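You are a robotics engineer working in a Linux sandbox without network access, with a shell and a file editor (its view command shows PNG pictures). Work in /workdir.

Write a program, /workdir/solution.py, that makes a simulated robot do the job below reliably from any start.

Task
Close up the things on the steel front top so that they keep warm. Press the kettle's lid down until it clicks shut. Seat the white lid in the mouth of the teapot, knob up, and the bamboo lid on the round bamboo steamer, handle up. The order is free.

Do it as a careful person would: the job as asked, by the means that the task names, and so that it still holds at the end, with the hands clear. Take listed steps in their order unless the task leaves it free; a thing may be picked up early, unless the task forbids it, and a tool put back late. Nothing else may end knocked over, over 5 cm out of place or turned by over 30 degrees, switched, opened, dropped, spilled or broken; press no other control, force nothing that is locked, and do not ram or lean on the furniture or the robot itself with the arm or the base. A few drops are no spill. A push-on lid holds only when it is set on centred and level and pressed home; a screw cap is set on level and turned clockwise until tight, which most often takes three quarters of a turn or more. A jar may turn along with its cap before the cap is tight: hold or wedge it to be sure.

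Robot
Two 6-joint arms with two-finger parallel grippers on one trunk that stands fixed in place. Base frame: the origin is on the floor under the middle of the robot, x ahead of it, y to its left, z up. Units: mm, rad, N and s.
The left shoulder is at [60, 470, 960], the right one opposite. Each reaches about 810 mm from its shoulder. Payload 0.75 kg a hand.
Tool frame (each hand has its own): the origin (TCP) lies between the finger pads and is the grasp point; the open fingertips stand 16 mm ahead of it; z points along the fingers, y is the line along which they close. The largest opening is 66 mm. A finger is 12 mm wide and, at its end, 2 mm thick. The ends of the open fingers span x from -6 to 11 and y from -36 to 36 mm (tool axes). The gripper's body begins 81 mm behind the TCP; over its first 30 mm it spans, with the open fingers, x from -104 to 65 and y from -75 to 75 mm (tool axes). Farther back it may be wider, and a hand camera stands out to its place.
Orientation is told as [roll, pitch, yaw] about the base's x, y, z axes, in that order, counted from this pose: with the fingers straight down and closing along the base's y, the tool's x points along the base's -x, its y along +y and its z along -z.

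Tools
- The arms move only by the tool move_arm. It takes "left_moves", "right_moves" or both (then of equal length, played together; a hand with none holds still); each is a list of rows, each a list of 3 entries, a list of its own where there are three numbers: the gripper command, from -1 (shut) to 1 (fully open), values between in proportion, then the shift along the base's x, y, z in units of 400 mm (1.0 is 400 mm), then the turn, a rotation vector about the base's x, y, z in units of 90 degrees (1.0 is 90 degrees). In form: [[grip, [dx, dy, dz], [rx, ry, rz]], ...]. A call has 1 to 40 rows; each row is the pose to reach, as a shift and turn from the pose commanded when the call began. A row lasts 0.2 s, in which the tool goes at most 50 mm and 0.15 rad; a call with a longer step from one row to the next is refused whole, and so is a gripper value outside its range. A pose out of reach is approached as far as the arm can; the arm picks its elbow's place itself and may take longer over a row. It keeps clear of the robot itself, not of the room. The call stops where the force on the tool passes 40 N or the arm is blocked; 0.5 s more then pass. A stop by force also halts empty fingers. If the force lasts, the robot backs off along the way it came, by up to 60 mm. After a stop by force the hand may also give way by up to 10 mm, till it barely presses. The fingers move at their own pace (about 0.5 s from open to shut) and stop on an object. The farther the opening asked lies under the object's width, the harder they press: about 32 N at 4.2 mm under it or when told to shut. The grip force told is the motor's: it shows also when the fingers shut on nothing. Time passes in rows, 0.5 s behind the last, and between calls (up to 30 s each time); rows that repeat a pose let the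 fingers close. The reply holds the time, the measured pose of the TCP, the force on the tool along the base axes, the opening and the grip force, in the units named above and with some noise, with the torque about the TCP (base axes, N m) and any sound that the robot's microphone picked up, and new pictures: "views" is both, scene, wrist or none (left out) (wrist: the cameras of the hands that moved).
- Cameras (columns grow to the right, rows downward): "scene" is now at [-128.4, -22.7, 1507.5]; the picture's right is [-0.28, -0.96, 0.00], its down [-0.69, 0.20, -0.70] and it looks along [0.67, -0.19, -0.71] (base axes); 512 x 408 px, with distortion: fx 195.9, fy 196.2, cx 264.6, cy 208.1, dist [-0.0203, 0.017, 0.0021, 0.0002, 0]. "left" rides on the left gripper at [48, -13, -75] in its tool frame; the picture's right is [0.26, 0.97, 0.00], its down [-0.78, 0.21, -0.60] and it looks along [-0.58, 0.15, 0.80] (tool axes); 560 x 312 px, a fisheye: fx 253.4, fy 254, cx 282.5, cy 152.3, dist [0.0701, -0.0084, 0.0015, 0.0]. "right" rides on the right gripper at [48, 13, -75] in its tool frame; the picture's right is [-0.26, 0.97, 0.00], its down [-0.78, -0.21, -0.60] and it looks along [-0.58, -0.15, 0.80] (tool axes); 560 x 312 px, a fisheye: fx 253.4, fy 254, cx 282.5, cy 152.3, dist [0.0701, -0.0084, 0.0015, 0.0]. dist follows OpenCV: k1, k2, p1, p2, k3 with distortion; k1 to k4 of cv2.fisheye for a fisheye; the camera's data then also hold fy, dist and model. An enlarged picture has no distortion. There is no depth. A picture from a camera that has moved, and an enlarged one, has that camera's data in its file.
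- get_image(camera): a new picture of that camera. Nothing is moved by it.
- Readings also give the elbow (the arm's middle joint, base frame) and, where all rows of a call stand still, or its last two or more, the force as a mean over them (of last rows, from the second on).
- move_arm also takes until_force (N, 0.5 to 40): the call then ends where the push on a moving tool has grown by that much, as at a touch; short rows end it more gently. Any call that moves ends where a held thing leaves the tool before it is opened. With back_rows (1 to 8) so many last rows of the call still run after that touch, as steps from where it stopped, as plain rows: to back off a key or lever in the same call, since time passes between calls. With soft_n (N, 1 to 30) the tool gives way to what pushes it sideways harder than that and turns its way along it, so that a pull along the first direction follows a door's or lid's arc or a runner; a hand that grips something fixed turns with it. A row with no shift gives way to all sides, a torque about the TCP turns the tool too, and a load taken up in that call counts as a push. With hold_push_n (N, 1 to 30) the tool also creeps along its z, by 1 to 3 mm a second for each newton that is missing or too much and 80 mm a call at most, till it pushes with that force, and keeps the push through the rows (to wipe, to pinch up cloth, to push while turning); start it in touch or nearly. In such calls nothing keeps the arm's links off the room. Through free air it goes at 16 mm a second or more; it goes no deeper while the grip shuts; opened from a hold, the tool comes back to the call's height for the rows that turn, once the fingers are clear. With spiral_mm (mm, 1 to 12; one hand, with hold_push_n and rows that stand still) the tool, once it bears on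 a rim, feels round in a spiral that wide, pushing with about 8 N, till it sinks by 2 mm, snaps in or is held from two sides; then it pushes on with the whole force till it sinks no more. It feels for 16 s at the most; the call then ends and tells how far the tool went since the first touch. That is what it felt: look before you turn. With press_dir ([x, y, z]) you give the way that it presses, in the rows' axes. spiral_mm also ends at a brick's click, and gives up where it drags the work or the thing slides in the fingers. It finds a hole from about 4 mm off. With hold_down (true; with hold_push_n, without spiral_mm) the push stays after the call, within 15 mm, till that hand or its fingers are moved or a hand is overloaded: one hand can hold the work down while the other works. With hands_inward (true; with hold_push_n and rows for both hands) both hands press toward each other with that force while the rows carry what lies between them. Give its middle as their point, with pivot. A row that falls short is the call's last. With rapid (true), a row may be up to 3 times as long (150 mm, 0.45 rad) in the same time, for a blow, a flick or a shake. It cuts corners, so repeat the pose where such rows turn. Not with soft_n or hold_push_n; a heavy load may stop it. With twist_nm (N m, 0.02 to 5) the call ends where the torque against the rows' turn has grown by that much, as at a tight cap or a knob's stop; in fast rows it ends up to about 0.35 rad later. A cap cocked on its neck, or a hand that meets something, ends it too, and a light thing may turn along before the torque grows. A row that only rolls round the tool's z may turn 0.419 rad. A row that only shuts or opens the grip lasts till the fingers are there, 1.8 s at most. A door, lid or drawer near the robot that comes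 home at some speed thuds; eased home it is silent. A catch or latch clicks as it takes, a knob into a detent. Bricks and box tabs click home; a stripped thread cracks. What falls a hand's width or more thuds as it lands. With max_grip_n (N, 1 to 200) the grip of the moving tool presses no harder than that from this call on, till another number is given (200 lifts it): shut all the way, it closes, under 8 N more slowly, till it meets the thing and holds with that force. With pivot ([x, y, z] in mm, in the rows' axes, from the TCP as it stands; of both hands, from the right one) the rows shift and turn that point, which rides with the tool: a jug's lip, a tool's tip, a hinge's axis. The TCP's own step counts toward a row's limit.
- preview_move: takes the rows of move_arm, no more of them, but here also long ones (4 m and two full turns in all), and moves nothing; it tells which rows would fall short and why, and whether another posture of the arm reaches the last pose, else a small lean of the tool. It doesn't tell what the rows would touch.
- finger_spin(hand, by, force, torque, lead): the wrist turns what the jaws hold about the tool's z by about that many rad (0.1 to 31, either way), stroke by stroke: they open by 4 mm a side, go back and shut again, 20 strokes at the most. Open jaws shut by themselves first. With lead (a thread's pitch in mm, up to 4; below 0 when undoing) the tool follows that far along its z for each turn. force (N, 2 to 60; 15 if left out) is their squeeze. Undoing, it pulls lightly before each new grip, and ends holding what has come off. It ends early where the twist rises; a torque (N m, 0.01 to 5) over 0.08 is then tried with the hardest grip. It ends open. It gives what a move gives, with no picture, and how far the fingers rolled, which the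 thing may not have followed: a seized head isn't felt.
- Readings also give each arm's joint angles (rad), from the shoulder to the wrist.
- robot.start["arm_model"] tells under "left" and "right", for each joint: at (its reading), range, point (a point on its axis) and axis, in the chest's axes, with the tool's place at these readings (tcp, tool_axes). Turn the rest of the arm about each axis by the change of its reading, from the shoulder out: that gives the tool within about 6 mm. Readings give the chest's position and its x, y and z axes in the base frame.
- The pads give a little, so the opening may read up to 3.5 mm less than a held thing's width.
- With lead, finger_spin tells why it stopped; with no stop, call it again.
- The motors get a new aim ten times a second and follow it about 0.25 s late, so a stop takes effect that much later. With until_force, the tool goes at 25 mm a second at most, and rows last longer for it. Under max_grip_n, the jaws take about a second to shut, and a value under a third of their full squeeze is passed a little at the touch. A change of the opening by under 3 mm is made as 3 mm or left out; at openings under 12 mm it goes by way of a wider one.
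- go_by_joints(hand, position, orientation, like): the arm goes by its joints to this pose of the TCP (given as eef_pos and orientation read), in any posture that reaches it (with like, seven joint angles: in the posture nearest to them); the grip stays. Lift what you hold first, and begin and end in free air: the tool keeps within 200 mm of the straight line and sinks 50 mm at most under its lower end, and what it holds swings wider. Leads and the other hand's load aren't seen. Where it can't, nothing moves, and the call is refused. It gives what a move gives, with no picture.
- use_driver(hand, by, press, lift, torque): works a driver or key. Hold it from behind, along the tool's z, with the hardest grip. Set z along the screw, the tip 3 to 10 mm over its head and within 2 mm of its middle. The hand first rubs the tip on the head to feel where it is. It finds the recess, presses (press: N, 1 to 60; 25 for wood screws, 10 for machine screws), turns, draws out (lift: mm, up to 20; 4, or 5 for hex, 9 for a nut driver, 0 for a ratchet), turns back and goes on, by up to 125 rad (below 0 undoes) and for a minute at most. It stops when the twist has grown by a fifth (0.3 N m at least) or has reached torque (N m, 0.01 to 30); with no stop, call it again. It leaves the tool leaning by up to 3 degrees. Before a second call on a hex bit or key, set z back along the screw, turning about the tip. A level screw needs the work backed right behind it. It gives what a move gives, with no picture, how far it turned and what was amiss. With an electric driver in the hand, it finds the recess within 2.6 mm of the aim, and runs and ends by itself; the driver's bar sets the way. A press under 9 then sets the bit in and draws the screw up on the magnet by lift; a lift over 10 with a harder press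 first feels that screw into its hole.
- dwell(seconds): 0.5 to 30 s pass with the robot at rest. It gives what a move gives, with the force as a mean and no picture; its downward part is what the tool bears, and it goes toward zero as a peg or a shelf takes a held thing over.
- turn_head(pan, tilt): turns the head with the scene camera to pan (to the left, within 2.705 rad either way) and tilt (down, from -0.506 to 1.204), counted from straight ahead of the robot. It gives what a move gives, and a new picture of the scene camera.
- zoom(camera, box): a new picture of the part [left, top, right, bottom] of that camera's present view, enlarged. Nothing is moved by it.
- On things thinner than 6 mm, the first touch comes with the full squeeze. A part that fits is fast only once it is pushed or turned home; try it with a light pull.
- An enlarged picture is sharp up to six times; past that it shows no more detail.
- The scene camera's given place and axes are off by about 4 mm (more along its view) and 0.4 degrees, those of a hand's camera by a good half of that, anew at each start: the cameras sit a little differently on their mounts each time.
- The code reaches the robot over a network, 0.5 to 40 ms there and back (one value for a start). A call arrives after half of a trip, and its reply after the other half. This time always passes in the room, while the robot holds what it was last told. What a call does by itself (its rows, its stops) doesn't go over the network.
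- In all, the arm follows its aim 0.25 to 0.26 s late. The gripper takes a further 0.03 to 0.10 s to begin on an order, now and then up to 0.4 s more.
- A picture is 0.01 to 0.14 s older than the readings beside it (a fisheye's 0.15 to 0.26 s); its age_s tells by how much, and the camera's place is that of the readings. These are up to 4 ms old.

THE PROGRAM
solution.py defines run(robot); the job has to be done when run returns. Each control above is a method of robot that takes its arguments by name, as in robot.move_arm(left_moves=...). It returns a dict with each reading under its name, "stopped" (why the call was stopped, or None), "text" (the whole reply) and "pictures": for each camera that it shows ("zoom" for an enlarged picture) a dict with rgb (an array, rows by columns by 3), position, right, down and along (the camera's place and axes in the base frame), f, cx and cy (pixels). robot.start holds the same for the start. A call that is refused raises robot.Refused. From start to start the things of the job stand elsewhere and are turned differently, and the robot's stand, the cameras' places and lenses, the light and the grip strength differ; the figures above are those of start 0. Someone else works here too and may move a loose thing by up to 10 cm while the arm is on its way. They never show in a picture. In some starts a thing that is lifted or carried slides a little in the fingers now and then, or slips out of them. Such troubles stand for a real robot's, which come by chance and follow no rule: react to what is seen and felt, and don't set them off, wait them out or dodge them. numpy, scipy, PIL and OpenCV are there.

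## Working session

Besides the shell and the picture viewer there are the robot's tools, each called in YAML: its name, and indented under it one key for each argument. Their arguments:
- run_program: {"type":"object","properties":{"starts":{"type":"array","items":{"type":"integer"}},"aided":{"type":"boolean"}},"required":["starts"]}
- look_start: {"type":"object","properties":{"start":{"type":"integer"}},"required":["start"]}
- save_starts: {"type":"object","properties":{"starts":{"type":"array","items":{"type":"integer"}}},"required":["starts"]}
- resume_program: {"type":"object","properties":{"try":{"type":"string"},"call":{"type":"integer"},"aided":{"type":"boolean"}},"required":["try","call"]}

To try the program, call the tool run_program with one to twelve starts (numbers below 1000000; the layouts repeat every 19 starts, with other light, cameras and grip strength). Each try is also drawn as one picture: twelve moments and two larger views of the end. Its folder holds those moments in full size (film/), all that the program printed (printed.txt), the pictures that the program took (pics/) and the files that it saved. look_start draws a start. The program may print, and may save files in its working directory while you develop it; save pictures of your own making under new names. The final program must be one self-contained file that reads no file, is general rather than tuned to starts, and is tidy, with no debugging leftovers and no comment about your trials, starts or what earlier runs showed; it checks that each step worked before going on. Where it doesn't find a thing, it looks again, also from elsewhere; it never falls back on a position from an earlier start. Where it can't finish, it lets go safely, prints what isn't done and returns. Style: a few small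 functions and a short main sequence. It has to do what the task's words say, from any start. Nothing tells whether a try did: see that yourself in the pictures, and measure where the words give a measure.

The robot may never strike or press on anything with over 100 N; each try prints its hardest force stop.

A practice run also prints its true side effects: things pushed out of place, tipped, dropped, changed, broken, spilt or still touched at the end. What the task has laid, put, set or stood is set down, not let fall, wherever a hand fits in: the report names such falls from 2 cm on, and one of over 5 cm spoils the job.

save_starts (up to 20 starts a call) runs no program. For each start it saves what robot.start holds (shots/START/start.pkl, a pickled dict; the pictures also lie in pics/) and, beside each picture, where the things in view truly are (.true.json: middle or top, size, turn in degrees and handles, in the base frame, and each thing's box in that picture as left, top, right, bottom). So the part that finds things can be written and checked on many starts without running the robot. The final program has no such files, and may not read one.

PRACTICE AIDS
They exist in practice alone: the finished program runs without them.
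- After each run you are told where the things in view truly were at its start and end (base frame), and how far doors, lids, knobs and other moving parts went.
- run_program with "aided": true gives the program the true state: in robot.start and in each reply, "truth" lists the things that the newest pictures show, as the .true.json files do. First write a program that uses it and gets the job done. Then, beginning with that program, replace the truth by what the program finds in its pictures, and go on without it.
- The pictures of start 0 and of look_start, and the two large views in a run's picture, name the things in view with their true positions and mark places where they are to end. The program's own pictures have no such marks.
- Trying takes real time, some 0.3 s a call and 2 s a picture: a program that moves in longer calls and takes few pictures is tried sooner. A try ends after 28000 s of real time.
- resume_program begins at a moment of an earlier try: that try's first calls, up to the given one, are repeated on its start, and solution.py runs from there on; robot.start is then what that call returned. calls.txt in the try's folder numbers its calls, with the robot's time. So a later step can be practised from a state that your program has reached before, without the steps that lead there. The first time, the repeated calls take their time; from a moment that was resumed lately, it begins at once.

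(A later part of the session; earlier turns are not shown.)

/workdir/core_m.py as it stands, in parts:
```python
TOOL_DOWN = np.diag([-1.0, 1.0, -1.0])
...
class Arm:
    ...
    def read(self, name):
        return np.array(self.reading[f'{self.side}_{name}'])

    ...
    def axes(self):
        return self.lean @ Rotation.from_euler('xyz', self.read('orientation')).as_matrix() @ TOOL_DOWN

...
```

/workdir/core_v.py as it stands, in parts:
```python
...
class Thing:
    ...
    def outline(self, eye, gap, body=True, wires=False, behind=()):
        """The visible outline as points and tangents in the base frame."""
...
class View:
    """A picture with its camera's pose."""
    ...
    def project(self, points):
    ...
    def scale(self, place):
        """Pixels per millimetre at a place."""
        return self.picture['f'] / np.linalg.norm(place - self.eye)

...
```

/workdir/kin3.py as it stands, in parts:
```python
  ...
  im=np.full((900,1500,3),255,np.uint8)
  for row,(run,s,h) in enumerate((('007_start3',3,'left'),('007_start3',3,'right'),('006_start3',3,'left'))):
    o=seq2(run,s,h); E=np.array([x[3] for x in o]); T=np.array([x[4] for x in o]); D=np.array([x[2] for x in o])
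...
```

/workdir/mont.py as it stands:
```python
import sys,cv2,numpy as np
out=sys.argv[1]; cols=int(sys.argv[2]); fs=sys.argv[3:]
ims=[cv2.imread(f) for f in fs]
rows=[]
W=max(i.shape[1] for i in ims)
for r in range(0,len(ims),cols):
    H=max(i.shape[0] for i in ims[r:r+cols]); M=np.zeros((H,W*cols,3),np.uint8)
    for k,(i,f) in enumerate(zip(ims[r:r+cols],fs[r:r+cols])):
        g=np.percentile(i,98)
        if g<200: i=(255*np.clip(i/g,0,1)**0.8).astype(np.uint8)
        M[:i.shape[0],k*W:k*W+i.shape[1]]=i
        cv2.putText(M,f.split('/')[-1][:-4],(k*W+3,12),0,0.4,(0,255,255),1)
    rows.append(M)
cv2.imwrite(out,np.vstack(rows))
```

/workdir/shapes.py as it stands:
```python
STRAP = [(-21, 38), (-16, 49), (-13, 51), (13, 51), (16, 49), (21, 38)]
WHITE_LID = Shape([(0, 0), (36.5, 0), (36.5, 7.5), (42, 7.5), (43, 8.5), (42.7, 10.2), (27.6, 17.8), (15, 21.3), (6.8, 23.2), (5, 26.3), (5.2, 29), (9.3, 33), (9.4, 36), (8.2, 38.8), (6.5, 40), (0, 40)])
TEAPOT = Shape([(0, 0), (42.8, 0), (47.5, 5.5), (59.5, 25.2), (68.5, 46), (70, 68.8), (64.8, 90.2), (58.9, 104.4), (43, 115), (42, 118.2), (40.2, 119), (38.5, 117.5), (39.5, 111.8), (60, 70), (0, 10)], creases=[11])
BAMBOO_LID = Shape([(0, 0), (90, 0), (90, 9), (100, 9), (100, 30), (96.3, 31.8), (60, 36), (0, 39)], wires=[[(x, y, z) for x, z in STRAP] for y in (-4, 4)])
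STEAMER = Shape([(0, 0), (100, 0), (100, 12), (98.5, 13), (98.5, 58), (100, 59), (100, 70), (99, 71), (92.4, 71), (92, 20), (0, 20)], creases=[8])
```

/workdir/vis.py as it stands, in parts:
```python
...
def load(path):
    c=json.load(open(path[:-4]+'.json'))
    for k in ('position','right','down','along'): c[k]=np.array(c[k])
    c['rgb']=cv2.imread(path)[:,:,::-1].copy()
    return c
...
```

```bash
cd /workdir && cat runs/009_start2/moves.txt | cut -c1-330 | sed -e "s/kettle lid:[^ ]* [^ ]* [^ ]* //" | head -130; cd runs/009_start2; ls c*.png
```

```text
1 move_arm left n17 g-1.00 d[ 189.3 -468.2 14.3] w[ 1.9 -36.6 0.1] -> [411.2, 217.2, 1185.5] [ 2. -34.8 -0.6] F[-10.3, 11.3, -11.2] w0.0/15.6
2 move_arm left n4 g-1.00 d[ 66.1 4.5 -97.1] w[-0.9 0.5 -0.2] -> [480.9, 219.2, 1093.1] [ 0.6 -35.1 -0.1] F[1.5, -2.4, 7.1] w0.0/15.6
3 move_arm left n1 g-1.00 d[-10.3 2.2 19.3] w[-1.1 -1.3 -0.1] -> [475.0, 217.2, 1092.7] [ 0.6 -34.8 -0.2] F[15.6, -12.6, 5.4] w0.0/15.6
4 move_arm left n11 g-1.00 d[ 4.3 86.1 3.2] w[-0.3 -0.4 0.1] -> [478.1, 303.2, 1100.8] [ 0.2 -35.1 0.2] F[15.0, -10.8, 6.8] w0.0/16.0 ['heard: click']
5 move_arm left n6 g-1.00 d[-152.2 -1. 19.1] w[ 0.3 0.5 -0.1] -> [324.9, 302.4, 1126.9] [ -0.2 -35.5 0. ] F[8.6, -8.5, 6.5] w0.0/15.5
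6 move_arm left n7 g1.00 d[ 42.4 -143.1 -115.6] w[ 0.2 -8.3 -15.1] -> [362.5, 166.1, 1019.0] [ 0.7 -44.3 -15.2] F[-1.7, 3.1, 3.9] w65.6/0.1
7 move_arm left n5 g1.00 d[ -2.8 3.2 -138.9] w[ 0.2 -0. -0.3] -> [361.2, 166.9, 880.3] [ 0.8 -44.7 -15.5] F[0.5, -2.9, 5.8] w65.6/0.0
8 get_image {'camera': 'left'} teapot lid:[420.0, 150.0, 820.0]/0 teapot:[540.0, 94.0, 859.0]/0 steamer lid:[427.0, -399.0, 826.0]/0 bamboo steamer:[460.0, -140.0, 836.0]/0
   # look [414.5 153.3 787.6] tilt 1.6 [ 1.5 -0.5] match 0.81
   #   -> [416.9 152.5 789.1] tilt 0.0 [ 0. -0.] match 0.81 lean [-0.5 -1.5  0. ]
9 move_arm left n2 g0.36 d[ 41.3 -13.3 -21.7] w[-1. 0.8 0.2] -> [397.7, 157.7, 854.8] [ -0.4 -43.7 -14.8] F[-8.6, 9.1, 4.8] w44.7/0.1
10 get_image {'camera': 'left'} teapot lid:[420.0, 150.0, 820.0]/0 teapot:[540.0, 94.0, 859.0]/0 steamer lid:[427.0, -399.0, 826.0]/0 bamboo steamer:[460.0, -140.0, 836.0]/0
   # look [422.4 151.  793. ] tilt 0.8 [-0.2  0.8] match 0.85
   #   -> [422.1 151.8 792.8] tilt 0.0 [-0.  0.] match 0.85 lean [ 0.2 -1.3 -0. ]
11 move_arm left n4 g0.36 d[ 24.4 -5.9 -10. ] w[0. 0. 0.] -> [424.5, 151.1, 844.3] [ -0.4 -43.7 -14.8] F[-9.7, 9.2, 5.3] w44.7/0.1
12 move_arm left n2 g0.36 d[-4.9 1.6 13.3] w[-0.7 -0.9 -0.1] -> [420.9, 152.0, 843.4] [ 0.1 -43.4 -15.1] F[10.0, -10.7, -11.2] w44.7/0.0
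13 move_arm left n7 g0.36 d[ -0.8 3.8 -27. ] w[ 0.7 1.4 -0. ] -> [421.1, 152.1, 835.3] [ -1. -43.7 -14.5] F[-0.4, -2.3, 5.4] w44.7/0.1
14 move_arm left n1 g-1.00 d[0. 0. 0.] w[0. 0. 0.] -> [421.9, 152.6, 835.9] [ -0.7 -43.8 -14.8] F[-2.2, 2.1, 5.1] w14.5/21.7
   # grip 14.5 21.7
15 get_image {'camera': 'left'} teapot lid:[412.0, 152.0, 820.0]/0 teapot:[540.0, 94.0, 859.0]/0 steamer lid:[427.0, -399.0, 826.0]/0 bamboo steamer:[460.0, -140.0, 836.0]/0
   # held [409.5 155.6 795.1] tilt 0.3 [-0.3 -0.2] match 0.79 [-12.4   3.  -40.8]
16 move_arm left n9 g-1.00 d[ 8.4 -7.3 64.1] w[-2.2 -2.4 0.4] -> [425.2, 150.1, 873.4] [ -1. -43.9 -14.3] F[-0.4, 0.4, -9.8] w14.5/21.8
17 move_arm right n16 g1.00 d[111.2 453.4 -92.8] w[ 18.4 -40.5 47.1] -> [411.6, -20.1, 1058.2] [ -0.6 -41.8 49.6] F[-10.6, -14.8, -5.5] w66.0/0.1
18 move_arm right n4 g1.00 d[ 4.6 -1.3 -102.3] w[-0.8 0.6 -0.3] -> [413.8, -15.5, 965.7] [ -0.6 -42.2 50. ] F[2.7, 4.1, 5.9] w66.0/0.0
19 get_image {'camera': 'right'} teapot lid:[416.0, 149.0, 860.0]/1 teapot:[540.0, 94.0, 859.0]/0 steamer lid:[427.0, -399.0, 826.0]/0 bamboo steamer:[460.0, -140.0, 836.0]/0
20 zoom {'camera': 'right', 'box': [195, 30, 353, 188]} teapot lid:[416.0, 149.0, 860.0]/1 teapot:[540.0, 94.0, 859.0]/0 steamer lid:[427.0, -399.0, 826.0]/0 bamboo steamer:[460.0, -140.0, 836.0]/0
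21 move_arm left n9 g-1.00 d[ -0. -0. 127.6] w[ 0. 0. -0.] -> [428.6, 148.5, 977.9] [ -0.9 -44.1 -14. ] F[0.0, 1.7, -0.7] w0.0/15.6 stopped in row 8 (left hand): the held thing left the tool; the commanded pose is now the measured one ['stopped in row 8 (left hand): the held thing left the tool; the commanded pose is now the mea
22 move_arm left n9 g-1.00 d[111.9 -59. -10.2] w[1.7 1.4 0. ] -> [538.7, 89.1, 969.2] [ 0.4 -42.7 -15.3] F[-14.6, 13.5, -2.1] w0.0/16.8
23 move_arm left n3 g-1.00 d[ 1.1 1.1 39.9] w[-2.7 -2.4 0. ] -> [542.1, 88.7, 981.2] [ -0.3 -43.2 -14.6] F[8.8, -8.5, -4.8] w0.0/15.9
24 move_arm left n1 g-1.00 d[-4.2 2.3 -1.7] w[-0.2 -0.1 -0.5] -> [539.4, 89.7, 985.1] [ -1. -43.9 -14.6] F[18.5, -18.4, 0.3] w0.0/16.7
25 get_image {'camera': 'right'} teapot lid:[427.0, 145.0, 820.0]/0 teapot:[540.0, 94.0, 859.0]/0 steamer lid:[427.0, -399.0, 826.0]/0 bamboo steamer:[460.0, -140.0, 836.0]/0
26 zoom {'camera': 'right', 'box': [215, 73, 341, 199]} teapot lid:[427.0, 145.0, 820.0]/0 teapot:[540.0, 94.0, 859.0]/0 steamer lid:[427.0, -399.0, 826.0]/0 bamboo steamer:[460.0, -140.0, 836.0]/0
   # gap 20 [113. -55. 139.] {'name': 'teapot lid', 'centre': [427.0, 145.0, 820.0], 'size': [86.0, 86.0, 40.0], 'yaw': -84.0, 'tilt': 0, 'foot_top_z': [800.0, 840.0], 'handles': [[427.0, 145.0, 836.0]]}
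27 move_arm left n36 g-1.00 d[116. -56.5 122.4] w[1.2 1.1 0.3] -> [601.0, 60.0, 1069.5] [ -1.7 -44.5 -14.1] F[-14.8, 11.9, -3.5] w0.0/16.6 ['left hand out of reach, approached as far as the arm can: row 21 (row 21: the arm is stretched; short by 6.0 mm and 0.0 rad)']
28 move_arm left n16 g-1.00 d[ 51.4 -25.3 54.6] w[0.8 0.5 0.3] -> [601.2, 59.8, 1072.4] [ -2. -44.9 -13.8] F[-12.2, 11.6, -3.9] w0.0/16.5 ['left hand out of reach, approached as far as the arm can: row 1 (row 1: the arm is stretched; short by 5.0 mm and 0.0 rad)']
29 move_arm left n16 g-1.00 d[ 51.2 -25.1 51.7] w[1.1 0.8 0.2] -> [601.7, 59.3, 1068.2] [ -1.7 -44.6 -14.1] F[6.3, -5.6, 4.6] w0.0/16.4 ['left hand out of reach, approached as far as the arm can: row 1 (row 1: the arm is stretched; short by 5.0 mm and 0.0 rad)']
30 move_arm left n16 g-1.00 d[ 50.7 -24.6 55.9] w[0.8 0.5 0.3] -> [602.4, 60.1, 1068.0] [ -1.7 -44.6 -14. ] F[-6.8, 4.3, -1.3] w0.0/16.5 ['left hand out of reach, approached as far as the arm can: row 1 (row 1: the arm is stretched; short by 5.0 mm and 0.0 rad)']
31 move_arm left n16 g-1.00 d[ 50. -25.4 56.1] w[0.8 0.5 0.2] -> [602.2, 60.3, 1067.9] [ -1.7 -44.5 -14. ] F[-8.5, 6.9, -4.2] w0.0/16.6 ['left hand out of reach, approached as far as the arm can: row 1 (row 1: the arm is stretched; short by 5.0 mm and 0.0 rad)']
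32 move_arm left n16 g-1.00 d[ 50.2 -25.6 56.2] w[0.8 0.5 0.3] -> [601.7, 61.2, 1074.4] [ -2. -44.9 -13.8] F[-11.7, 10.6, -3.7] w0.0/16.6 ['left hand out of reach, approached as far as the arm can: row 1 (row 1: the arm is stretched; short by 5.0 mm and 0.0 rad)']
33 move_arm left n16 g-1.00 d[ 50.7 -26.5 49.7] w[1.1 0.8 0.2] -> [601.8, 61.3, 1074.4] [ -2.1 -44.9 -13.8] F[-13.2, 9.0, -3.0] w0.0/16.4 ['left hand out of reach, approached as far as the arm can: row 1 (row 1: the arm is stretched; short by 5.0 mm and 0.0 rad)']
34 move_arm left n16 g-1.00 d[ 50.6 -26.6 49.7] w[1.2 0.8 0.3] -> [601.8, 61.4, 1072.5] [ -1.8 -44.6 -14. ] F[-9.3, 7.5, -3.0] w0.0/16.3 ['left hand out of reach, approached as far as the arm can: row 1 (row 1: the arm is stretched; short by 4.0 mm and 0.0 rad)']
35 zoom {'camera': 'right', 'box': [215, 73, 341, 199]} teapot lid:[427.0, 145.0, 820.0]/0 teapot:[540.0, 94.0, 859.0]/0 steamer lid:[427.0, -399.0, 826.0]/0 bamboo steamer:[460.0, -140.0, 836.0]/0
   # gap 12 [113. -55. 131.] {'name': 'teapot lid', 'centre': [427.0, 145.0, 820.0], 'size': [86.0, 86.0, 40.0], 'yaw': -84.0, 'tilt': 0, 'foot_top_z': [800.0, 840.0], 'handles': [[427.0, 145.0, 836.0]]}
36 move_arm left n37 g-1.00 d[113. -55. 131.] w[0.9 0.5 0.3] -> [602.1, 61.4, 1076.3] [ -2.2 -45.1 -13.7] F[-0.9, -1.0, 3.1] w0.0/16.6 ['left hand out of reach, approached as far as the arm can: row 1 (row 1: the arm is stretched; short by 5.0 mm and 0.0 rad)']
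37 move_arm left n36 g-1.00 d[112.7 -55. 127.2] w[1.3 1. 0.3] -> [602.1, 61.4, 1076.0] [ -2.2 -45. -13.7] F[-0.4, -0.6, 2.5] w0.0/16.5 ['left hand out of reach, approached as far as the arm can: row 1 (row 1: the arm is stretched; short by 5.0 mm and 0.0 rad)']
38 move_arm left n36 g-1.00 d[112.7 -55. 127.5] w[1.2 0.8 0.3] -> [602.1, 61.5, 1074.1] [ -2. -44.8 -13.8] F[0.2, -0.7, 2.3] w0.0/16.2 ['left hand out of reach, approached as far as the arm can: row 1 (row 1: the arm is stretched; short by 5.0 mm and 0.0 rad)']
39 move_arm left n37 g-1.00 d[112.7 -55.1 129.4] w[1.1 0.7 0.2] -> [602.9, 61.0, 1069.5] [ -1.7 -44.5 -14.1] F[0.7, -1.8, 0.0] w0.0/16.2 ['left hand out of reach, approached as far as the arm can: row 1 (row 1: the arm is stretched; short by 5.0 mm and 0.0 rad)']
40 move_arm left n37 g-1.00 d[111.9 -54.6 134. ] w[0.8 0.5 0.3] -> [603.3, 60.9, 1067.7] [ -1.5 -44.3 -14.3] F[0.9, -2.2, -0.7] w0.0/16.0 ['left hand out of reach, approached as far as the arm can: row 1 (row 1: the arm is stretched; short by 6.0 mm and 0.0 rad)']
41 move_arm left n37 g-1.00 d[111.5 -54.5 135.8] w[0.6 0.3 0.4] -> [603.3, 61.0, 1067.5] [ -1.5 -44.3 -14.3] F[0.7, -2.3, -0.5] w0.0/16.5 ['left hand out of reach, approached as far as the arm can: row 1 (row 1: the arm is stretched; short by 5.0 mm and 0.0 rad)']
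42 move_arm left n37 g-1.00 d[111.5 -54.6 136. ] w[0.6 0.3 0.4] -> [603.8, 60.9, 1064.6] [ -1.3 -44. -14.4] F[1.3, -3.5, -1.3] w0.0/16.1 ['left hand out of reach, approached as far as the arm can: row 1 (row 1: the arm is stretched; short by 3.0 mm and 0.0 rad)']
43 move_arm left n38 g-1.00 d[111. -54.5 138.9] w[0. 0. 0.] -> [604.9, 60.6, 1060.2] [ -1.1 -43.8 -14.7] F[1.2, -2.8, -3.3] w0.0/16.6 ['left hand out of reach, approached as far as the arm can: row 1 (row 1: the arm is stretched; short by 4.0 mm and 0.0 rad)']
44 zoom {'camera': 'right', 'box': [215, 73, 341, 199]} teapot lid:[427.0, 145.0, 820.0]/0 teapot:[540.0, 94.0, 859.0]/0 steamer lid:[427.0, -399.0, 826.0]/0 bamboo steamer:[460.0, -140.0, 836.0]/0
   # gap 6 [113. -55. 125.] {'name': 'teapot lid', 'centre': [427.0, 145.0, 820.0], 'size': [86.0, 86.0, 40.0], 'yaw': -84.0, 'tilt': 0, 'foot_top_z': [800.0, 840.0], 'handles': [[427.0, 145.0, 836.0]]}
45 move_arm left n36 g-1.00 d[113. -55. 125.] w[0. 0. 0.] -> [604.9, 60.5, 1057.2] [ -1. -43.4 -14.8] F[1.2, -2.6, -4.6] w0.0/16.8 ['left hand out of reach, approached as far as the arm can: row 1 (row 1: the arm is stretched; short by 5.0 mm and 0.0 rad)']
46 move_arm left n36 g-1.00 d[113. -54.9 128. ] w[ 0. -0.5 0.5] -> [604.9, 60.5, 1057.3] [ -1. -43.4 -14.8] F[1.3, -1.8, -4.4] w0.0/16.1 ['left hand out of reach, approached as far as the arm can: row 1 (row 1: the arm is stretched; short by 5.0 mm and 0.0 rad)']
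47 move_arm left n36 g-1.00 d[113. -54.9 127.9] w[ 0. -0.5 0.5] -> [604.9, 60.6, 1057.2] [ -1. -43.4 -14.8] F[1.3, -2.3, -5.2] w0.0/16.3 ['left hand out of reach, approached as far as the arm can: row 1 (row 1: the arm is stretched; short by 6.0 mm and 0.0 rad)']
48 move_arm left n36 g-1.00 d[113. -55. 128.] w[ 0. -0.5 0.5] -> [605.0, 60.8, 1055.9] [ -0.9 -43.3 -14.9] F[2.0, -2.0, -5.0] w0.0/16.5 ['left hand out of reach, approached as far as the arm can: row 1 (row 1: the arm is stretched; short by 5.0 mm and 0.0 rad)']
49 move_arm left n37 g-1.00 d[112.9 -55.2 129.3] w[-0.1 -0.5 0.5] -> [606.0, 60.9, 1054.7] [ -0.9 -43.2 -14.9] F[1.6, -3.1, -5.4] w0.0/15.6 ['left hand out of reach, approached as far as the arm can: row 1 (row 1: the arm is stretched; short by 4.0 mm and 0.0 rad)']
50 move_arm left n37 g-1.00 d[111.9 -55.3 130.5] w[-0.1 -0.7 0.5] -> [606.4, 60.6, 1053.8] [ -0.9 -43.3 -15. ] F[1.2, -1.2, -6.4] w0.0/16.3 ['left hand out of reach, approached as far as the arm can: row 1 (row 1: the arm is stretched; short by 5.0 mm and 0.0 rad)']
51 move_arm left n37 g-1.00 d[111.5 -55. 131.4] w[-0.1 -0.5 0.7] -> [606.4, 60.6, 1054.0] [ -0.9 -43.3 -15. ] F[1.2, -1.7, -6.5] w0.0/15.9 ['left hand out of reach, approached as far as the arm can: row 1 (row 1: the arm is stretched; short by 5.0 mm and 0.0 rad)']
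52 move_arm left n37 g-1.00 d[111.5 -55. 131.2] w[-0.1 -0.5 0.7] -> [606.4, 60.7, 1054.2] [ -0.9 -43.3 -15. ] F[1.8, -2.9, -6.4] w0.0/16.6 ['left hand out of reach, approached as far as the arm can: row 1 (row 1: the arm is stretched; short by 4.0 mm and 0.0 rad)']
53 zoom {'camera': 'right', 'box': [215, 73, 341, 199]} teapot lid:[427.0, 145.0, 820.0]/0 teapot:[540.0, 94.0, 859.0]/0 steamer lid:[427.0, -399.0, 826.0]/0 bamboo steamer:[460.0, -140.0, 836.0]/0
54 zoom {'camera': 'scene', 'box': [180, 173, 240, 221]} teapot lid:[427.0, 145.0, 820.0]/0 teapot:[540.0, 94.0, 859.0]/0 steamer lid:[427.0, -399.0, 826.0]/0 bamboo steamer:[460.0, -140.0, 836.0]/0
   # {'name': 'teapot lid', 'centre': [427.0, 145.0, 820.0], 'size': [86.0, 86.0, 40.0], 'yaw': -84.0, 'tilt': 0, 'foot_top_z': [800.0, 840.0], 'handles': [[427.0, 145.0, 836.0]]}
55 move_arm left n8 g-1.00 d[-2. 1.5 14.9] w[-1.1 -1.3 -0.2] -> [607.1, 60.5, 1043.7] [ -1.1 -42.9 -15. ] F[14.1, -12.9, 1.2] w0.0/16.8 {'until_force': 8} stopped in row 5 (left hand): the force on the tool changed by as much as was asked; the commanded pose now lies on the row's line, as far along as the tool got ["stopped in r
56 zoom {'camera': 'right', 'box': [215, 73, 341, 199]} teapot lid:[427.0, 145.0, 820.0]/0 teapot:[540.0, 94.0, 859.0]/0 steamer lid:[427.0, -399.0, 826.0]/0 bamboo steamer:[460.0, -140.0, 836.0]/0
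   # {'name': 'teapot lid', 'centre': [427.0, 145.0, 820.0], 'size': [86.0, 86.0, 40.0], 'yaw': -84.0, 'tilt': 0, 'foot_top_z': [800.0, 840.0], 'handles': [[427.0, 145.0, 836.0]]}
57 move_arm left n1 g0.21 d[0. 0. 0.] w[0. 0. 0.] -> [607.2, 61.0, 1044.1] [ -1.3 -44.1 -14.9] F[28.5, -26.2, 7.8] w40.0/0.1
58 zoom {'camera': 'right', 'box': [215, 73, 341, 199]} teapot lid:[427.0, 145.0, 820.0]/0 teapot:[540.0, 94.0, 859.0]/0 steamer lid:[427.0, -399.0, 826.0]/0 bamboo steamer:[460.0, -140.0, 836.0]/0
   # {'name': 'teapot lid', 'centre': [427.0, 145.0, 820.0], 'size': [86.0, 86.0, 40.0], 'yaw': -84.0, 'tilt': 0, 'foot_top_z': [800.0, 840.0], 'handles': [[427.0, 145.0, 836.0]]}
59 move_arm left n7 g0.21 d[-22.5 3.1 57.5] w[ 0.1 -0.2 0.7] -> [606.4, 61.5, 1043.8] [ -1.4 -44. -14.9] F[-20.2, 17.1, -9.4] w40.0/0.0 stopped in row 1 (left hand): the force on the tool passed its limit at 40 N (the readings are from after the stop); the commanded pose is now the measured one ['stops so far: 1, the hardest at 
60 zoom {'camera': 'right', 'box': [215, 73, 341, 199]} teapot lid:[427.0, 145.0, 820.0]/0 teapot:[540.0, 94.0, 859.0]/0 steamer lid:[427.0, -399.0, 826.0]/0 bamboo steamer:[460.0, -140.0, 836.0]/0
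   # {'name': 'teapot lid', 'centre': [427.0, 145.0, 820.0], 'size': [86.0, 86.0, 40.0], 'yaw': -84.0, 'tilt': 0, 'foot_top_z': [800.0, 840.0], 'handles': [[427.0, 145.0, 836.0]]}
61 move_arm left n4 g0.21 d[-41. 11. 102.4] w[0.4 0. 0.9] -> [586.6, 67.7, 1101.0] [ -1.4 -44.3 -14.5] F[-10.8, 10.4, -4.7] w40.0/0.0 ['left hand out of reach, approached as far as the arm can: row 3 (row 3: the arm is stretched; short by 27.0 mm and 0.0 rad)', 'stops so far: 1, the hardest at 40 N']
62 zoom {'camera': 'scene', 'box': [180, 173, 240, 221]} teapot lid:[427.0, 145.0, 820.0]/0 teapot:[540.0, 94.0, 859.0]/0 steamer lid:[427.0, -399.0, 826.0]/0 bamboo steamer:[460.0, -140.0, 836.0]/0
63 move_arm left n13 g0.21 d[-289.7 234.9 18.2] w[-0.6 -1. 0.3] -> [300.6, 300.6, 1126.6] [ -1.8 -45.5 -14.1] F[9.5, -7.6, 6.7] w40.0/0.0 ['stops so far: 1, the hardest at 40 N']
64 move_arm right n13 g1.00 d[ -64.7 -336. 154.9] w[ -9.2 22.6 -49. ] -> [353.3, -349.2, 1120.0] [ -0.3 -18.7 0.2] F[-0.2, 1.3, -8.8] w66.0/0.1 ['stops so far: 1, the hardest at 40 N']
65 move_arm right n14 g1.00 d[ 67.9 -109.8 -85.8] w[ 1. -0.5 85. ] -> [415.4, -459.7, 1042.1] [ 2. -20.9 84.1] F[-13.2, 3.4, -7.1] w66.0/0.2 ['stops so far: 1, the hardest at 40 N']
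66 move_arm right n5 g1.00 d[ 4.4 3. -142.4] w[-1. -1.3 0.3] -> [422.5, -458.3, 905.5] [ 0. -19.9 85.2] F[3.3, -0.8, 6.3] w66.0/0.1 ['stops so far: 1, the hardest at 40 N']
67 get_image {'camera': 'right'} teapot lid:[427.0, 145.0, 820.0]/0 teapot:[540.0, 94.0, 859.0]/0 steamer lid:[427.0, -399.0, 826.0]/0 bamboo steamer:[460.0, -140.0, 836.0]/0
   # look [ 432.9 -412.4  796.9] tilt 1.6 [1.5 0.4] match 0.53
   #   -> [ 435.8 -411.7  797.5] tilt 0.0 [0. 0.] match 0.53 lean [ 0.4 -1.5  0. ]
68 move_arm right n2 g0.09 d[ 17.6 25.8 -21.4] w[-0.4 0.5 -0.2] -> [434.7, -432.9, 877.5] [ 1.1 -19.7 85. ] F[-14.4, 0.0, 0.8] w36.1/0.0 ['stops so far: 1, the hardest at 40 N']
69 get_image {'camera': 'right'} teapot lid:[427.0, 145.0, 820.0]/0 teapot:[540.0, 94.0, 859.0]/0 steamer lid:[427.0, -399.0, 826.0]/0 bamboo steamer:[460.0, -140.0, 836.0]/0
   # look [ 432.3 -394.2  796.8] tilt 3.5 [-3.5  0.3] match 0.62
   #   -> [ 427.5 -393.7  797.3] tilt 0.0 [-0.  0.] match 0.62 lean [ 0.7  1.9 -0. ]
70 move_arm right n6 g0.09 d[-10.6 39.4 -0.5] w[-0.6 -4.2 -0.4] -> [427.6, -393.7, 869.8] [ -2.4 -19.2 85.7] F[15.7, -1.4, -3.0] w36.1/0.1 ['stops so far: 1, the hardest at 40 N']
71 move_arm right n7 g0.09 d[ -3.6 -0.1 -26.6] w[-0.1 2.2 -0. ] -> [426.1, -393.5, 857.4] [ -2.3 -19.3 85.4] F[0.3, -1.6, 7.1] w35.9/0.1 ['stops so far: 1, the hardest at 40 N']
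72 move_arm right n3 g0.09 d[7.7 0. 4.3] w[ 0.1 -0.9 0. ] -> [428.4, -393.2, 857.5] [ -2.2 -19.2 85.3] F[-15.1, -0.9, 3.2] w36.3/1.0 ['stops so far: 1, the hardest at 40 N']
73 move_arm right n1 g-1.00 d[0. 0. 0.] w[0. 0. 0.] -> [429.1, -393.3, 857.8] [ -2.4 -19.2 85.4] F[-7.2, -1.2, 3.6] w7.7/21.8 ['stops so far: 1, the hardest at 40 N']
   # grip 7.7 21.8
74 get_image {'camera': 'right'} teapot lid:[427.0, 145.0, 820.0]/0 teapot:[540.0, 94.0, 859.0]/0 steamer lid:[428.0, -399.0, 826.0]/0 bamboo steamer:[460.0, -140.0, 836.0]/0
   # held [ 423.9 -386.6  801.1] tilt 4.0 [-2.3  3.2] match 0.37 [ -5.2   6.7 -56.7]
75 move_arm right n7 g-1.00 d[ 2.9 0.4 54.1] w[ 0.2 -1.9 0.1] -> [429.2, -392.2, 896.4] [ -2.1 -19.4 85.7] F[-1.9, 0.4, -11.1] w7.7/22.0 ['stops so far: 1, the hardest at 40 N']
76 move_arm left n9 g1.00 d[ -22.7 -238.7 -89.2] w[ 4.7 4.5 -41.6] -> [272.1, 69.1, 1035.7] [ -0.1 -39.4 -56.4] F[-5.2, 13.1, -4.3] w66.0/0.1 ['stops so far: 1, the hardest at 40 N']
77 move_arm left n4 g1.00 d[ 1.4 4.1 -96.1] w[-1.4 0.2 0. ] -> [272.6, 68.7, 946.7] [ -2.3 -41.3 -55.2] F[0.5, -2.3, 7.7] w66.0/0.1 ['stops so far: 1, the hardest at 40 N']
78 get_image {'camera': 'left'} teapot lid:[427.0, 145.0, 820.0]/0 teapot:[540.0, 94.0, 859.0]/0 steamer lid:[430.0, -398.0, 865.0]/1 bamboo steamer:[460.0, -140.0, 836.0]/0
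79 zoom {'camera': 'left', 'box': [185, 19, 389, 223]} teapot lid:[427.0, 145.0, 820.0]/0 teapot:[540.0, 94.0, 859.0]/0 steamer lid:[430.0, -398.0, 865.0]/1 bamboo steamer:[460.0, -140.0, 836.0]/0
80 move_arm right n11 g-1.00 d[-4.4 -0.2 69.8] w[ -0. 0.5 -65.1] -> [428.2, -393.2, 965.2] [ -4.2 -16.7 21.2] F[-0.6, -0.4, -10.4] w7.7/21.4 ['stops so far: 1, the hardest at 40 N']
81 move_arm right n18 g-1.00 d[ 33.8 253.7 -22.9] w[ 3.8 -2.1 0.1] -> [463.7, -140.8, 952.1] [ -2.3 -21.5 20.6] F[-13.4, -12.6, -5.1] w7.7/21.9 ['stops so far: 1, the hardest at 40 N']
82 move_arm right n2 g-1.00 d[-5.7 -0.8 17.9] w[ 2. -1. 0.3] -> [460.6, -139.6, 956.2] [ -1.3 -21.9 20.2] F[15.7, 13.9, 0.7] w7.7/21.6 ['stops so far: 1, the hardest at 40 N']
83 get_image {'camera': 'left'} teapot lid:[427.0, 145.0, 820.0]/0 teapot:[540.0, 94.0, 859.0]/0 steamer lid:[457.0, -146.0, 922.0]/2 bamboo steamer:[460.0, -140.0, 836.0]/0
84 zoom {'camera': 'left', 'box': [203, 60, 364, 220]} teapot lid:[427.0, 145.0, 820.0]/0 teapot:[540.0, 94.0, 859.0]/0 steamer lid:[457.0, -146.0, 922.0]/2 bamboo steamer:[460.0, -140.0, 836.0]/0
   # gap 20 [ 3.  6. -2.] {'name': 'steamer lid', 'centre': [457.0, -146.0, 922.0], 'size': [200.0, 200.0, 51.0], 'yaw': 18.0, 'tilt': 2, 'foot_top_z': [893.0, 952.0], 'handles': [[456.0, -146.0, 946.0]]}
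85 move_arm right n4 g-1.00 d[ 5.1 7.7 -15.9] w[-1.2 1.2 -0.1] -> [462.8, -134.2, 953.6] [ -1.3 -21.7 20.1] F[-12.9, -13.4, -4.3] w7.7/22.2 ['stops so far: 1, the hardest at 40 N']
86 zoom {'camera': 'left', 'box': [203, 60, 364, 220]} teapot lid:[427.0, 145.0, 820.0]/0 teapot:[540.0, 94.0, 859.0]/0 steamer lid:[459.0, -141.0, 920.0]/1 bamboo steamer:[460.0, -140.0, 836.0]/0
   # gap 12 [ 1.  1. -8.] {'name': 'steamer lid', 'centre': [459.0, -141.0, 920.0], 'size': [200.0, 200.0, 51.0], 'yaw': 17.0, 'tilt': 1, 'foot_top_z': [891.0, 949.0], 'handles': [[459.0, -141.0, 944.0]]}
87 move_arm right n3 g-1.00 d[ -1.2 -0.8 -13.8] w[-0.3 0.4 0.1] -> [463.8, -132.9, 945.7] [ -1.1 -22. 20.2] F[2.9, 4.1, 5.6] w7.7/21.8 ['stops so far: 1, the hardest at 40 N']
88 zoom {'camera': 'left', 'box': [203, 60, 364, 220]} teapot lid:[427.0, 145.0, 820.0]/0 teapot:[540.0, 94.0, 859.0]/0 steamer lid:[460.0, -139.0, 912.0]/2 bamboo steamer:[460.0, -140.0, 836.0]/0
   # gap 6 [ 0. -1. -5.] {'name': 'steamer lid', 'centre': [460.0, -139.0, 912.0], 'size': [200.0, 200.0, 51.0], 'yaw': 18.0, 'tilt': 2, 'foot_top_z': [882.0, 941.0], 'handles': [[460.0, -139.0, 936.0]]}
89 move_arm right n2 g-1.00 d[ 0.5 -1.6 -5. ] w[ 0. 0. -0.1] -> [462.0, -133.8, 939.4] [ -1.1 -21.9 20.4] F[2.6, 4.0, 4.6] w7.7/21.6 ['stops so far: 1, the hardest at 40 N']
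90 move_arm right n2 g-1.00 d[4.8 1.1 7. ] w[ 0.3 -0.4 -0.2] -> [464.9, -133.8, 941.1] [ -1.3 -21.4 20.1] F[-14.0, -13.0, -4.8] w7.7/22.1 ['stops so far: 1, the hardest at 40 N']
91 zoom {'camera': 'left', 'box': [203, 60, 364, 220]} teapot lid:[427.0, 145.0, 820.0]/0 teapot:[540.0, 94.0, 859.0]/0 steamer lid:[461.0, -141.0, 907.0]/1 bamboo steamer:[460.0, -140.0, 836.0]/0
92 zoom {'camera': 'scene', 'box': [223, 172, 336, 262]} teapot lid:[427.0, 145.0, 820.0]/0 teapot:[540.0, 94.0, 859.0]/0 steamer lid:[461.0, -141.0, 908.0]/1 bamboo steamer:[460.0, -140.0, 836.0]/0
   # {'name': 'steamer lid', 'centre': [461.0, -141.0, 908.0], 'size': [200.0, 200.0, 51.0], 'yaw': 17.0, 'tilt': 1, 'foot_top_z': [879.0, 936.0], 'handles': [[461.0, -140.0, 932.0]]}
93 move_arm right n6 g-1.00 d[ -2.3 -1.9 -10.7] w[-0.3 0.4 0.1] -> [466.1, -133.4, 942.6] [ -1.4 -21.5 20.2] F[-14.3, -11.8, -4.4] w7.7/22.2 {'until_force': 8} stopped in row 5 (right hand): the force on the tool changed by as much as was asked; the commanded pose now lies on the row's line, as far along as the tool got ['stops 
94 zoom {'camera': 'left', 'box': [203, 60, 364, 220]} teapot lid:[427.0, 145.0, 820.0]/0 teapot:[540.0, 94.0, 859.0]/0 steamer lid:[463.0, -140.0, 909.0]/1 bamboo steamer:[460.0, -140.0, 836.0]/0
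   # {'name': 'steamer lid', 'centre': [463.0, -140.0, 909.0], 'size': [200.0, 200.0, 51.0], 'yaw': 17.0, 'tilt': 1, 'foot_top_z': [880.0, 938.0], 'handles': [[462.0, -140.0, 933.0]]}
95 move_arm right n1 g0.21 d[0. 0. 0.] w[0. 0. 0.] -> [466.9, -132.8, 944.6] [ -1.1 -21.4 20.1] F[-15.2, -12.2, -2.8] w39.6/0.1 ['stops so far: 1, the hardest at 40 N']
96 zoom {'camera': 'left', 'box': [203, 60, 364, 220]} teapot lid:[427.0, 145.0, 820.0]/0 teapot:[540.0, 94.0, 859.0]/0 steamer lid:[461.0, -139.0, 889.0]/0 bamboo steamer:[460.0, -140.0, 836.0]/0
   # {'name': 'steamer lid', 'centre': [461.0, -139.0, 889.0], 'size': [200.0, 200.0, 51.0], 'yaw': 18.0, 'tilt': 0, 'foot_top_z': [863.0, 915.0], 'handles': [[461.0, -139.0, 913.0]]}
97 move_arm right n9 g0.21 d[-8.6 0.8 84. ] w[ 1.8 -2. 0.2] -> [460.9, -132.8, 1009.4] [ -1.1 -22.1 20. ] F[-1.7, -1.9, -9.8] w39.6/0.0 ['stops so far: 1, the hardest at 40 N']
98 zoom {'camera': 'left', 'box': [203, 60, 364, 220]} teapot lid:[427.0, 145.0, 820.0]/0 teapot:[540.0, 94.0, 859.0]/0 steamer lid:[461.0, -139.0, 889.0]/0 bamboo steamer:[460.0, -140.0, 836.0]/0
   # {'name': 'steamer lid', 'centre': [461.0, -139.0, 889.0], 'size': [200.0, 200.0, 51.0], 'yaw': 18.0, 'tilt': 0, 'foot_top_z': [863.0, 915.0], 'handles': [[461.0, -139.0, 913.0]]}
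99 move_arm right n4 g0.21 d[-19.3 -7. 116.4] w[-0.5 0.4 0.4] -> [441.9, -139.4, 1146.5] [ -0.3 -23.6 20. ] F[-14.7, -16.1, -15.1] w39.6/0.1 ['stops so far: 1, the hardest at 40 N']
100 zoom {'camera': 'scene', 'box': [223, 172, 336, 262]} teapot lid:[427.0, 145.0, 820.0]/0 teapot:[540.0, 94.0, 859.0]/0 steamer lid:[461.0, -139.0, 889.0]/0 bamboo steamer:[460.0, -140.0, 836.0]/0
c008.png
c010.png
c015.png
c019.png
c020.png
c025.png
c026.png
c035.png
c044.png
c053.png
c054.png
c056.png
c058.png
c060.png
c062.png
c067.png
c069.png
c074.png
c078.png
c079.png
c083.png
c084.png
c086.png
c088.png
c091.png
c092.png
c094.png
c096.png
c098.png
c100.png
```

View /workdir/runs/009_start2/film.png

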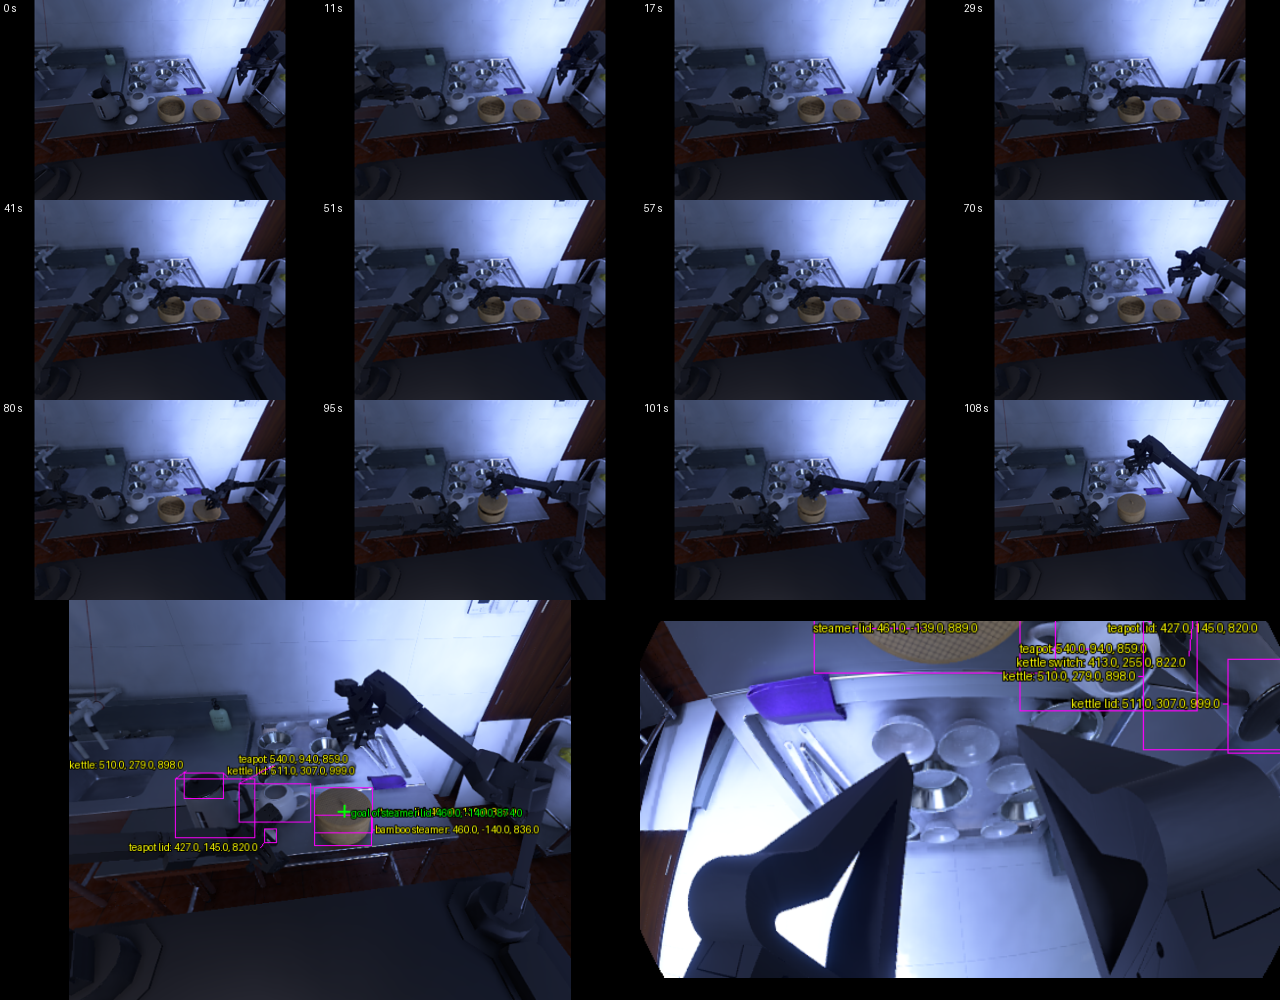

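```bash
cd /workdir/runs/009_start2; python3 ../../mont.py ../../m.png 3 c008.png c010.png c015.png c019.png c067.png c069.png c020.png c026.png c079.png c084.png c096.png c092.png
```

```text
(no output)
```

View /workdir/m.png

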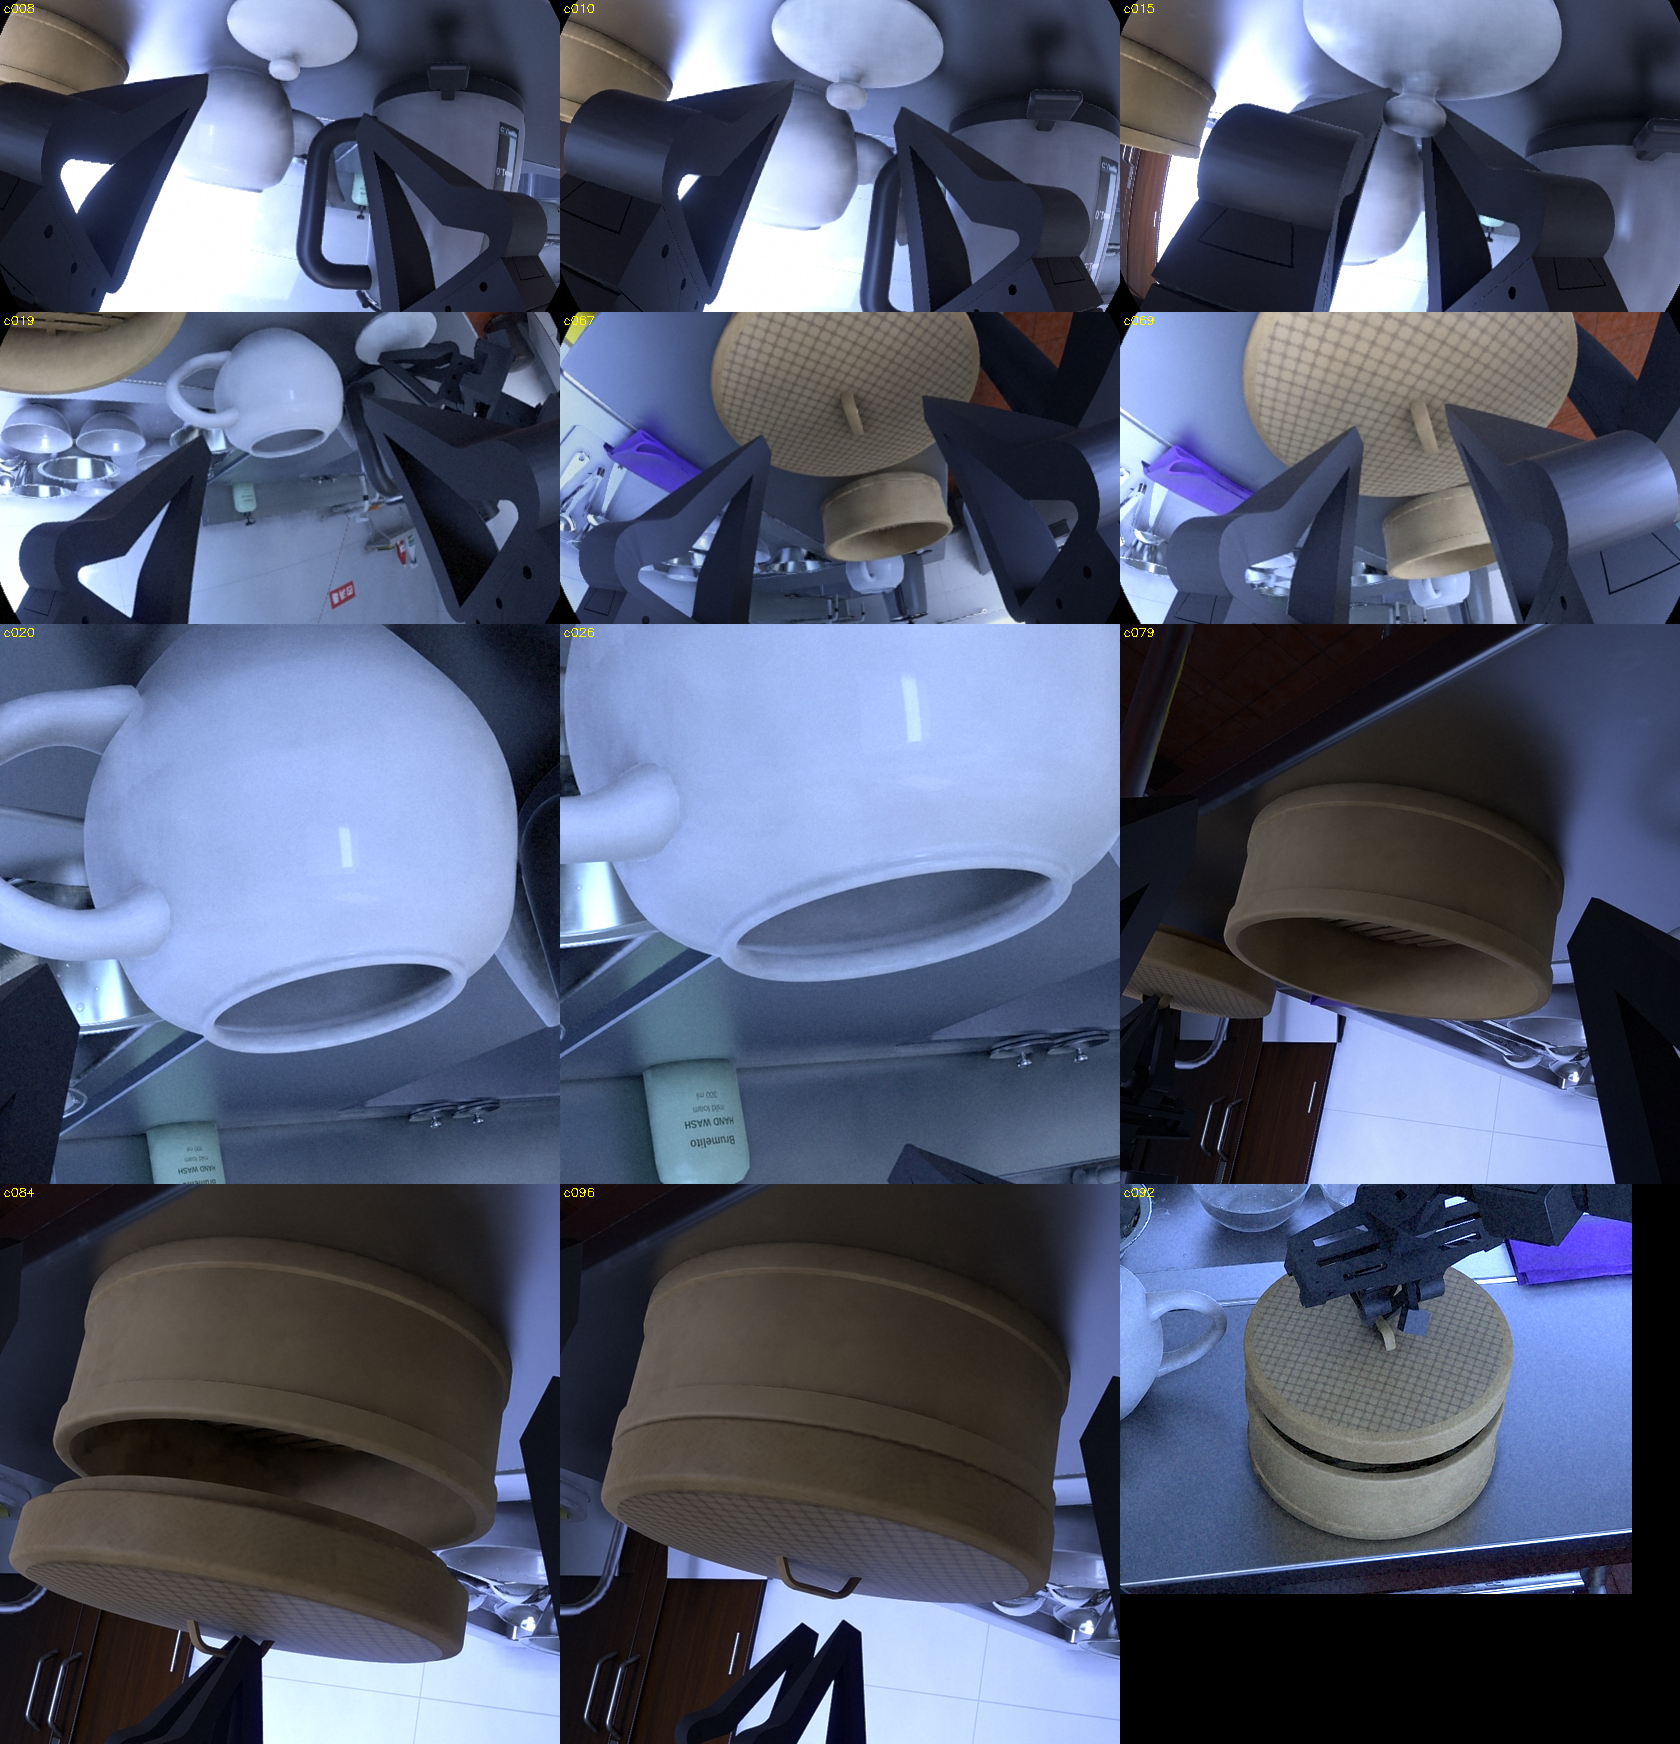

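```bash
cd /workdir && cat > lib.py <<'E'
import json,pickle,sys,cv2,numpy as np
exec(open('/workdir/core_v.py').read()); exec(open('/workdir/shapes.py').read()); exec(open('/workdir/core_m.py').read())
np.set_printoptions(precision=1,suppress=True,linewidth=170)
def pic(f):
    p=json.load(open(f[:-4]+'.json')); p['rgb']=cv2.imread(f)[:,:,::-1].copy(); return p
def V(f): return View(pic(f))
def bright(im):
    g=np.percentile(im,98); return (255*np.clip(im/g,0,1)**0.7).astype(np.uint8)
def canvas(v): return bright(v.picture['rgb'][:,:,::-1].copy())
def draw(im,v,t,col=(0,255,0),**parts):
    P,_=t.outline(v.eye,max(4/v.scale(t.place),1),**parts)
    for p in v.project(P): 
        if abs(p).max()<5000: cv2.circle(im,(int(p[0]*16),int(p[1]*16)),12,col,-1,cv2.LINE_AA,4)
    return im
def desc(t): return f"{t.place} tilt {t.tilt:.1f} {t.axes[:2,2]*57.3} match {t.match:.2f}"
def LOG(run): return {n:(name,k,r) for n,name,k,r in pickle.load(open(f'/workdir/runs/{run}/log.pkl','rb'))}
def tool(log,n,side):
    while side+'_eef_pos' not in log[n][2]: n-=1
    r=log[n][2]; return np.array(r[side+'_eef_pos']),Rotation.from_euler('xyz',r[side+'_orientation']).as_matrix()@TOOL_DOWN
def truth(log,n,name):
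    while True:
        for t in log[n][2].get('truth') or []:
            if t['name']==name: return t
        n-=1
def tile(ims,cols,out='/workdir/m.png'):
    W=max(i.shape[1] for i in ims); rows=[]
    for r in range(0,len(ims),cols):
        H=max(i.shape[0] for i in ims[r:r+cols]); M=np.zeros((H,W*cols,3),np.uint8)
        for k,i in enumerate(ims[r:r+cols]): M[:i.shape[0],k*W:k*W+i.shape[1]]=i
        rows.append(M)
    cv2.imwrite(out,np.vstack(rows))
E
cat > f1.py <<'E'
from lib import *
ims=[]
for run,n,side,y in (('009_start2',19,'right',-33),('009_start2',8,'left',33),('007_start3',4,'left',33)):
    log=LOG(run); v=V(f'runs/{run}/c{n:03d}.png'); P,R=tool(log,n,side)
    xs=np.arange(-35,35,.125); zs=np.arange(25,-55,-.125)
    X,Z=np.meshgrid(xs,zs); px=v.project(P+np.stack([X,np.full_like(X,y),Z],-1)@R.T)
    im=cv2.remap((255*(v.picture['rgb'][:,:,::-1]/255.)**.45).astype(np.uint8),np.float32(px),None,cv2.INTER_CUBIC)
    for x in range(-30,31,10): cv2.line(im,((x+35)*8,0),((x+35)*8,640),(0,255,255) if x==0 else (0,120,0),1); cv2.putText(im,str(x),((x+35)*8,12),0,.45,(0,0,255))
    for z in range(-50,21,10): cv2.line(im,(0,(25-z)*8),(560,(25-z)*8),(0,255,255) if z==0 else (0,120,0),1); cv2.putText(im,str(z),(0,(25-z)*8),0,.45,(0,0,255))
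    ims.append(im)
tile(ims,3)
E
python3 f1.py
```

```text
(no output)
```

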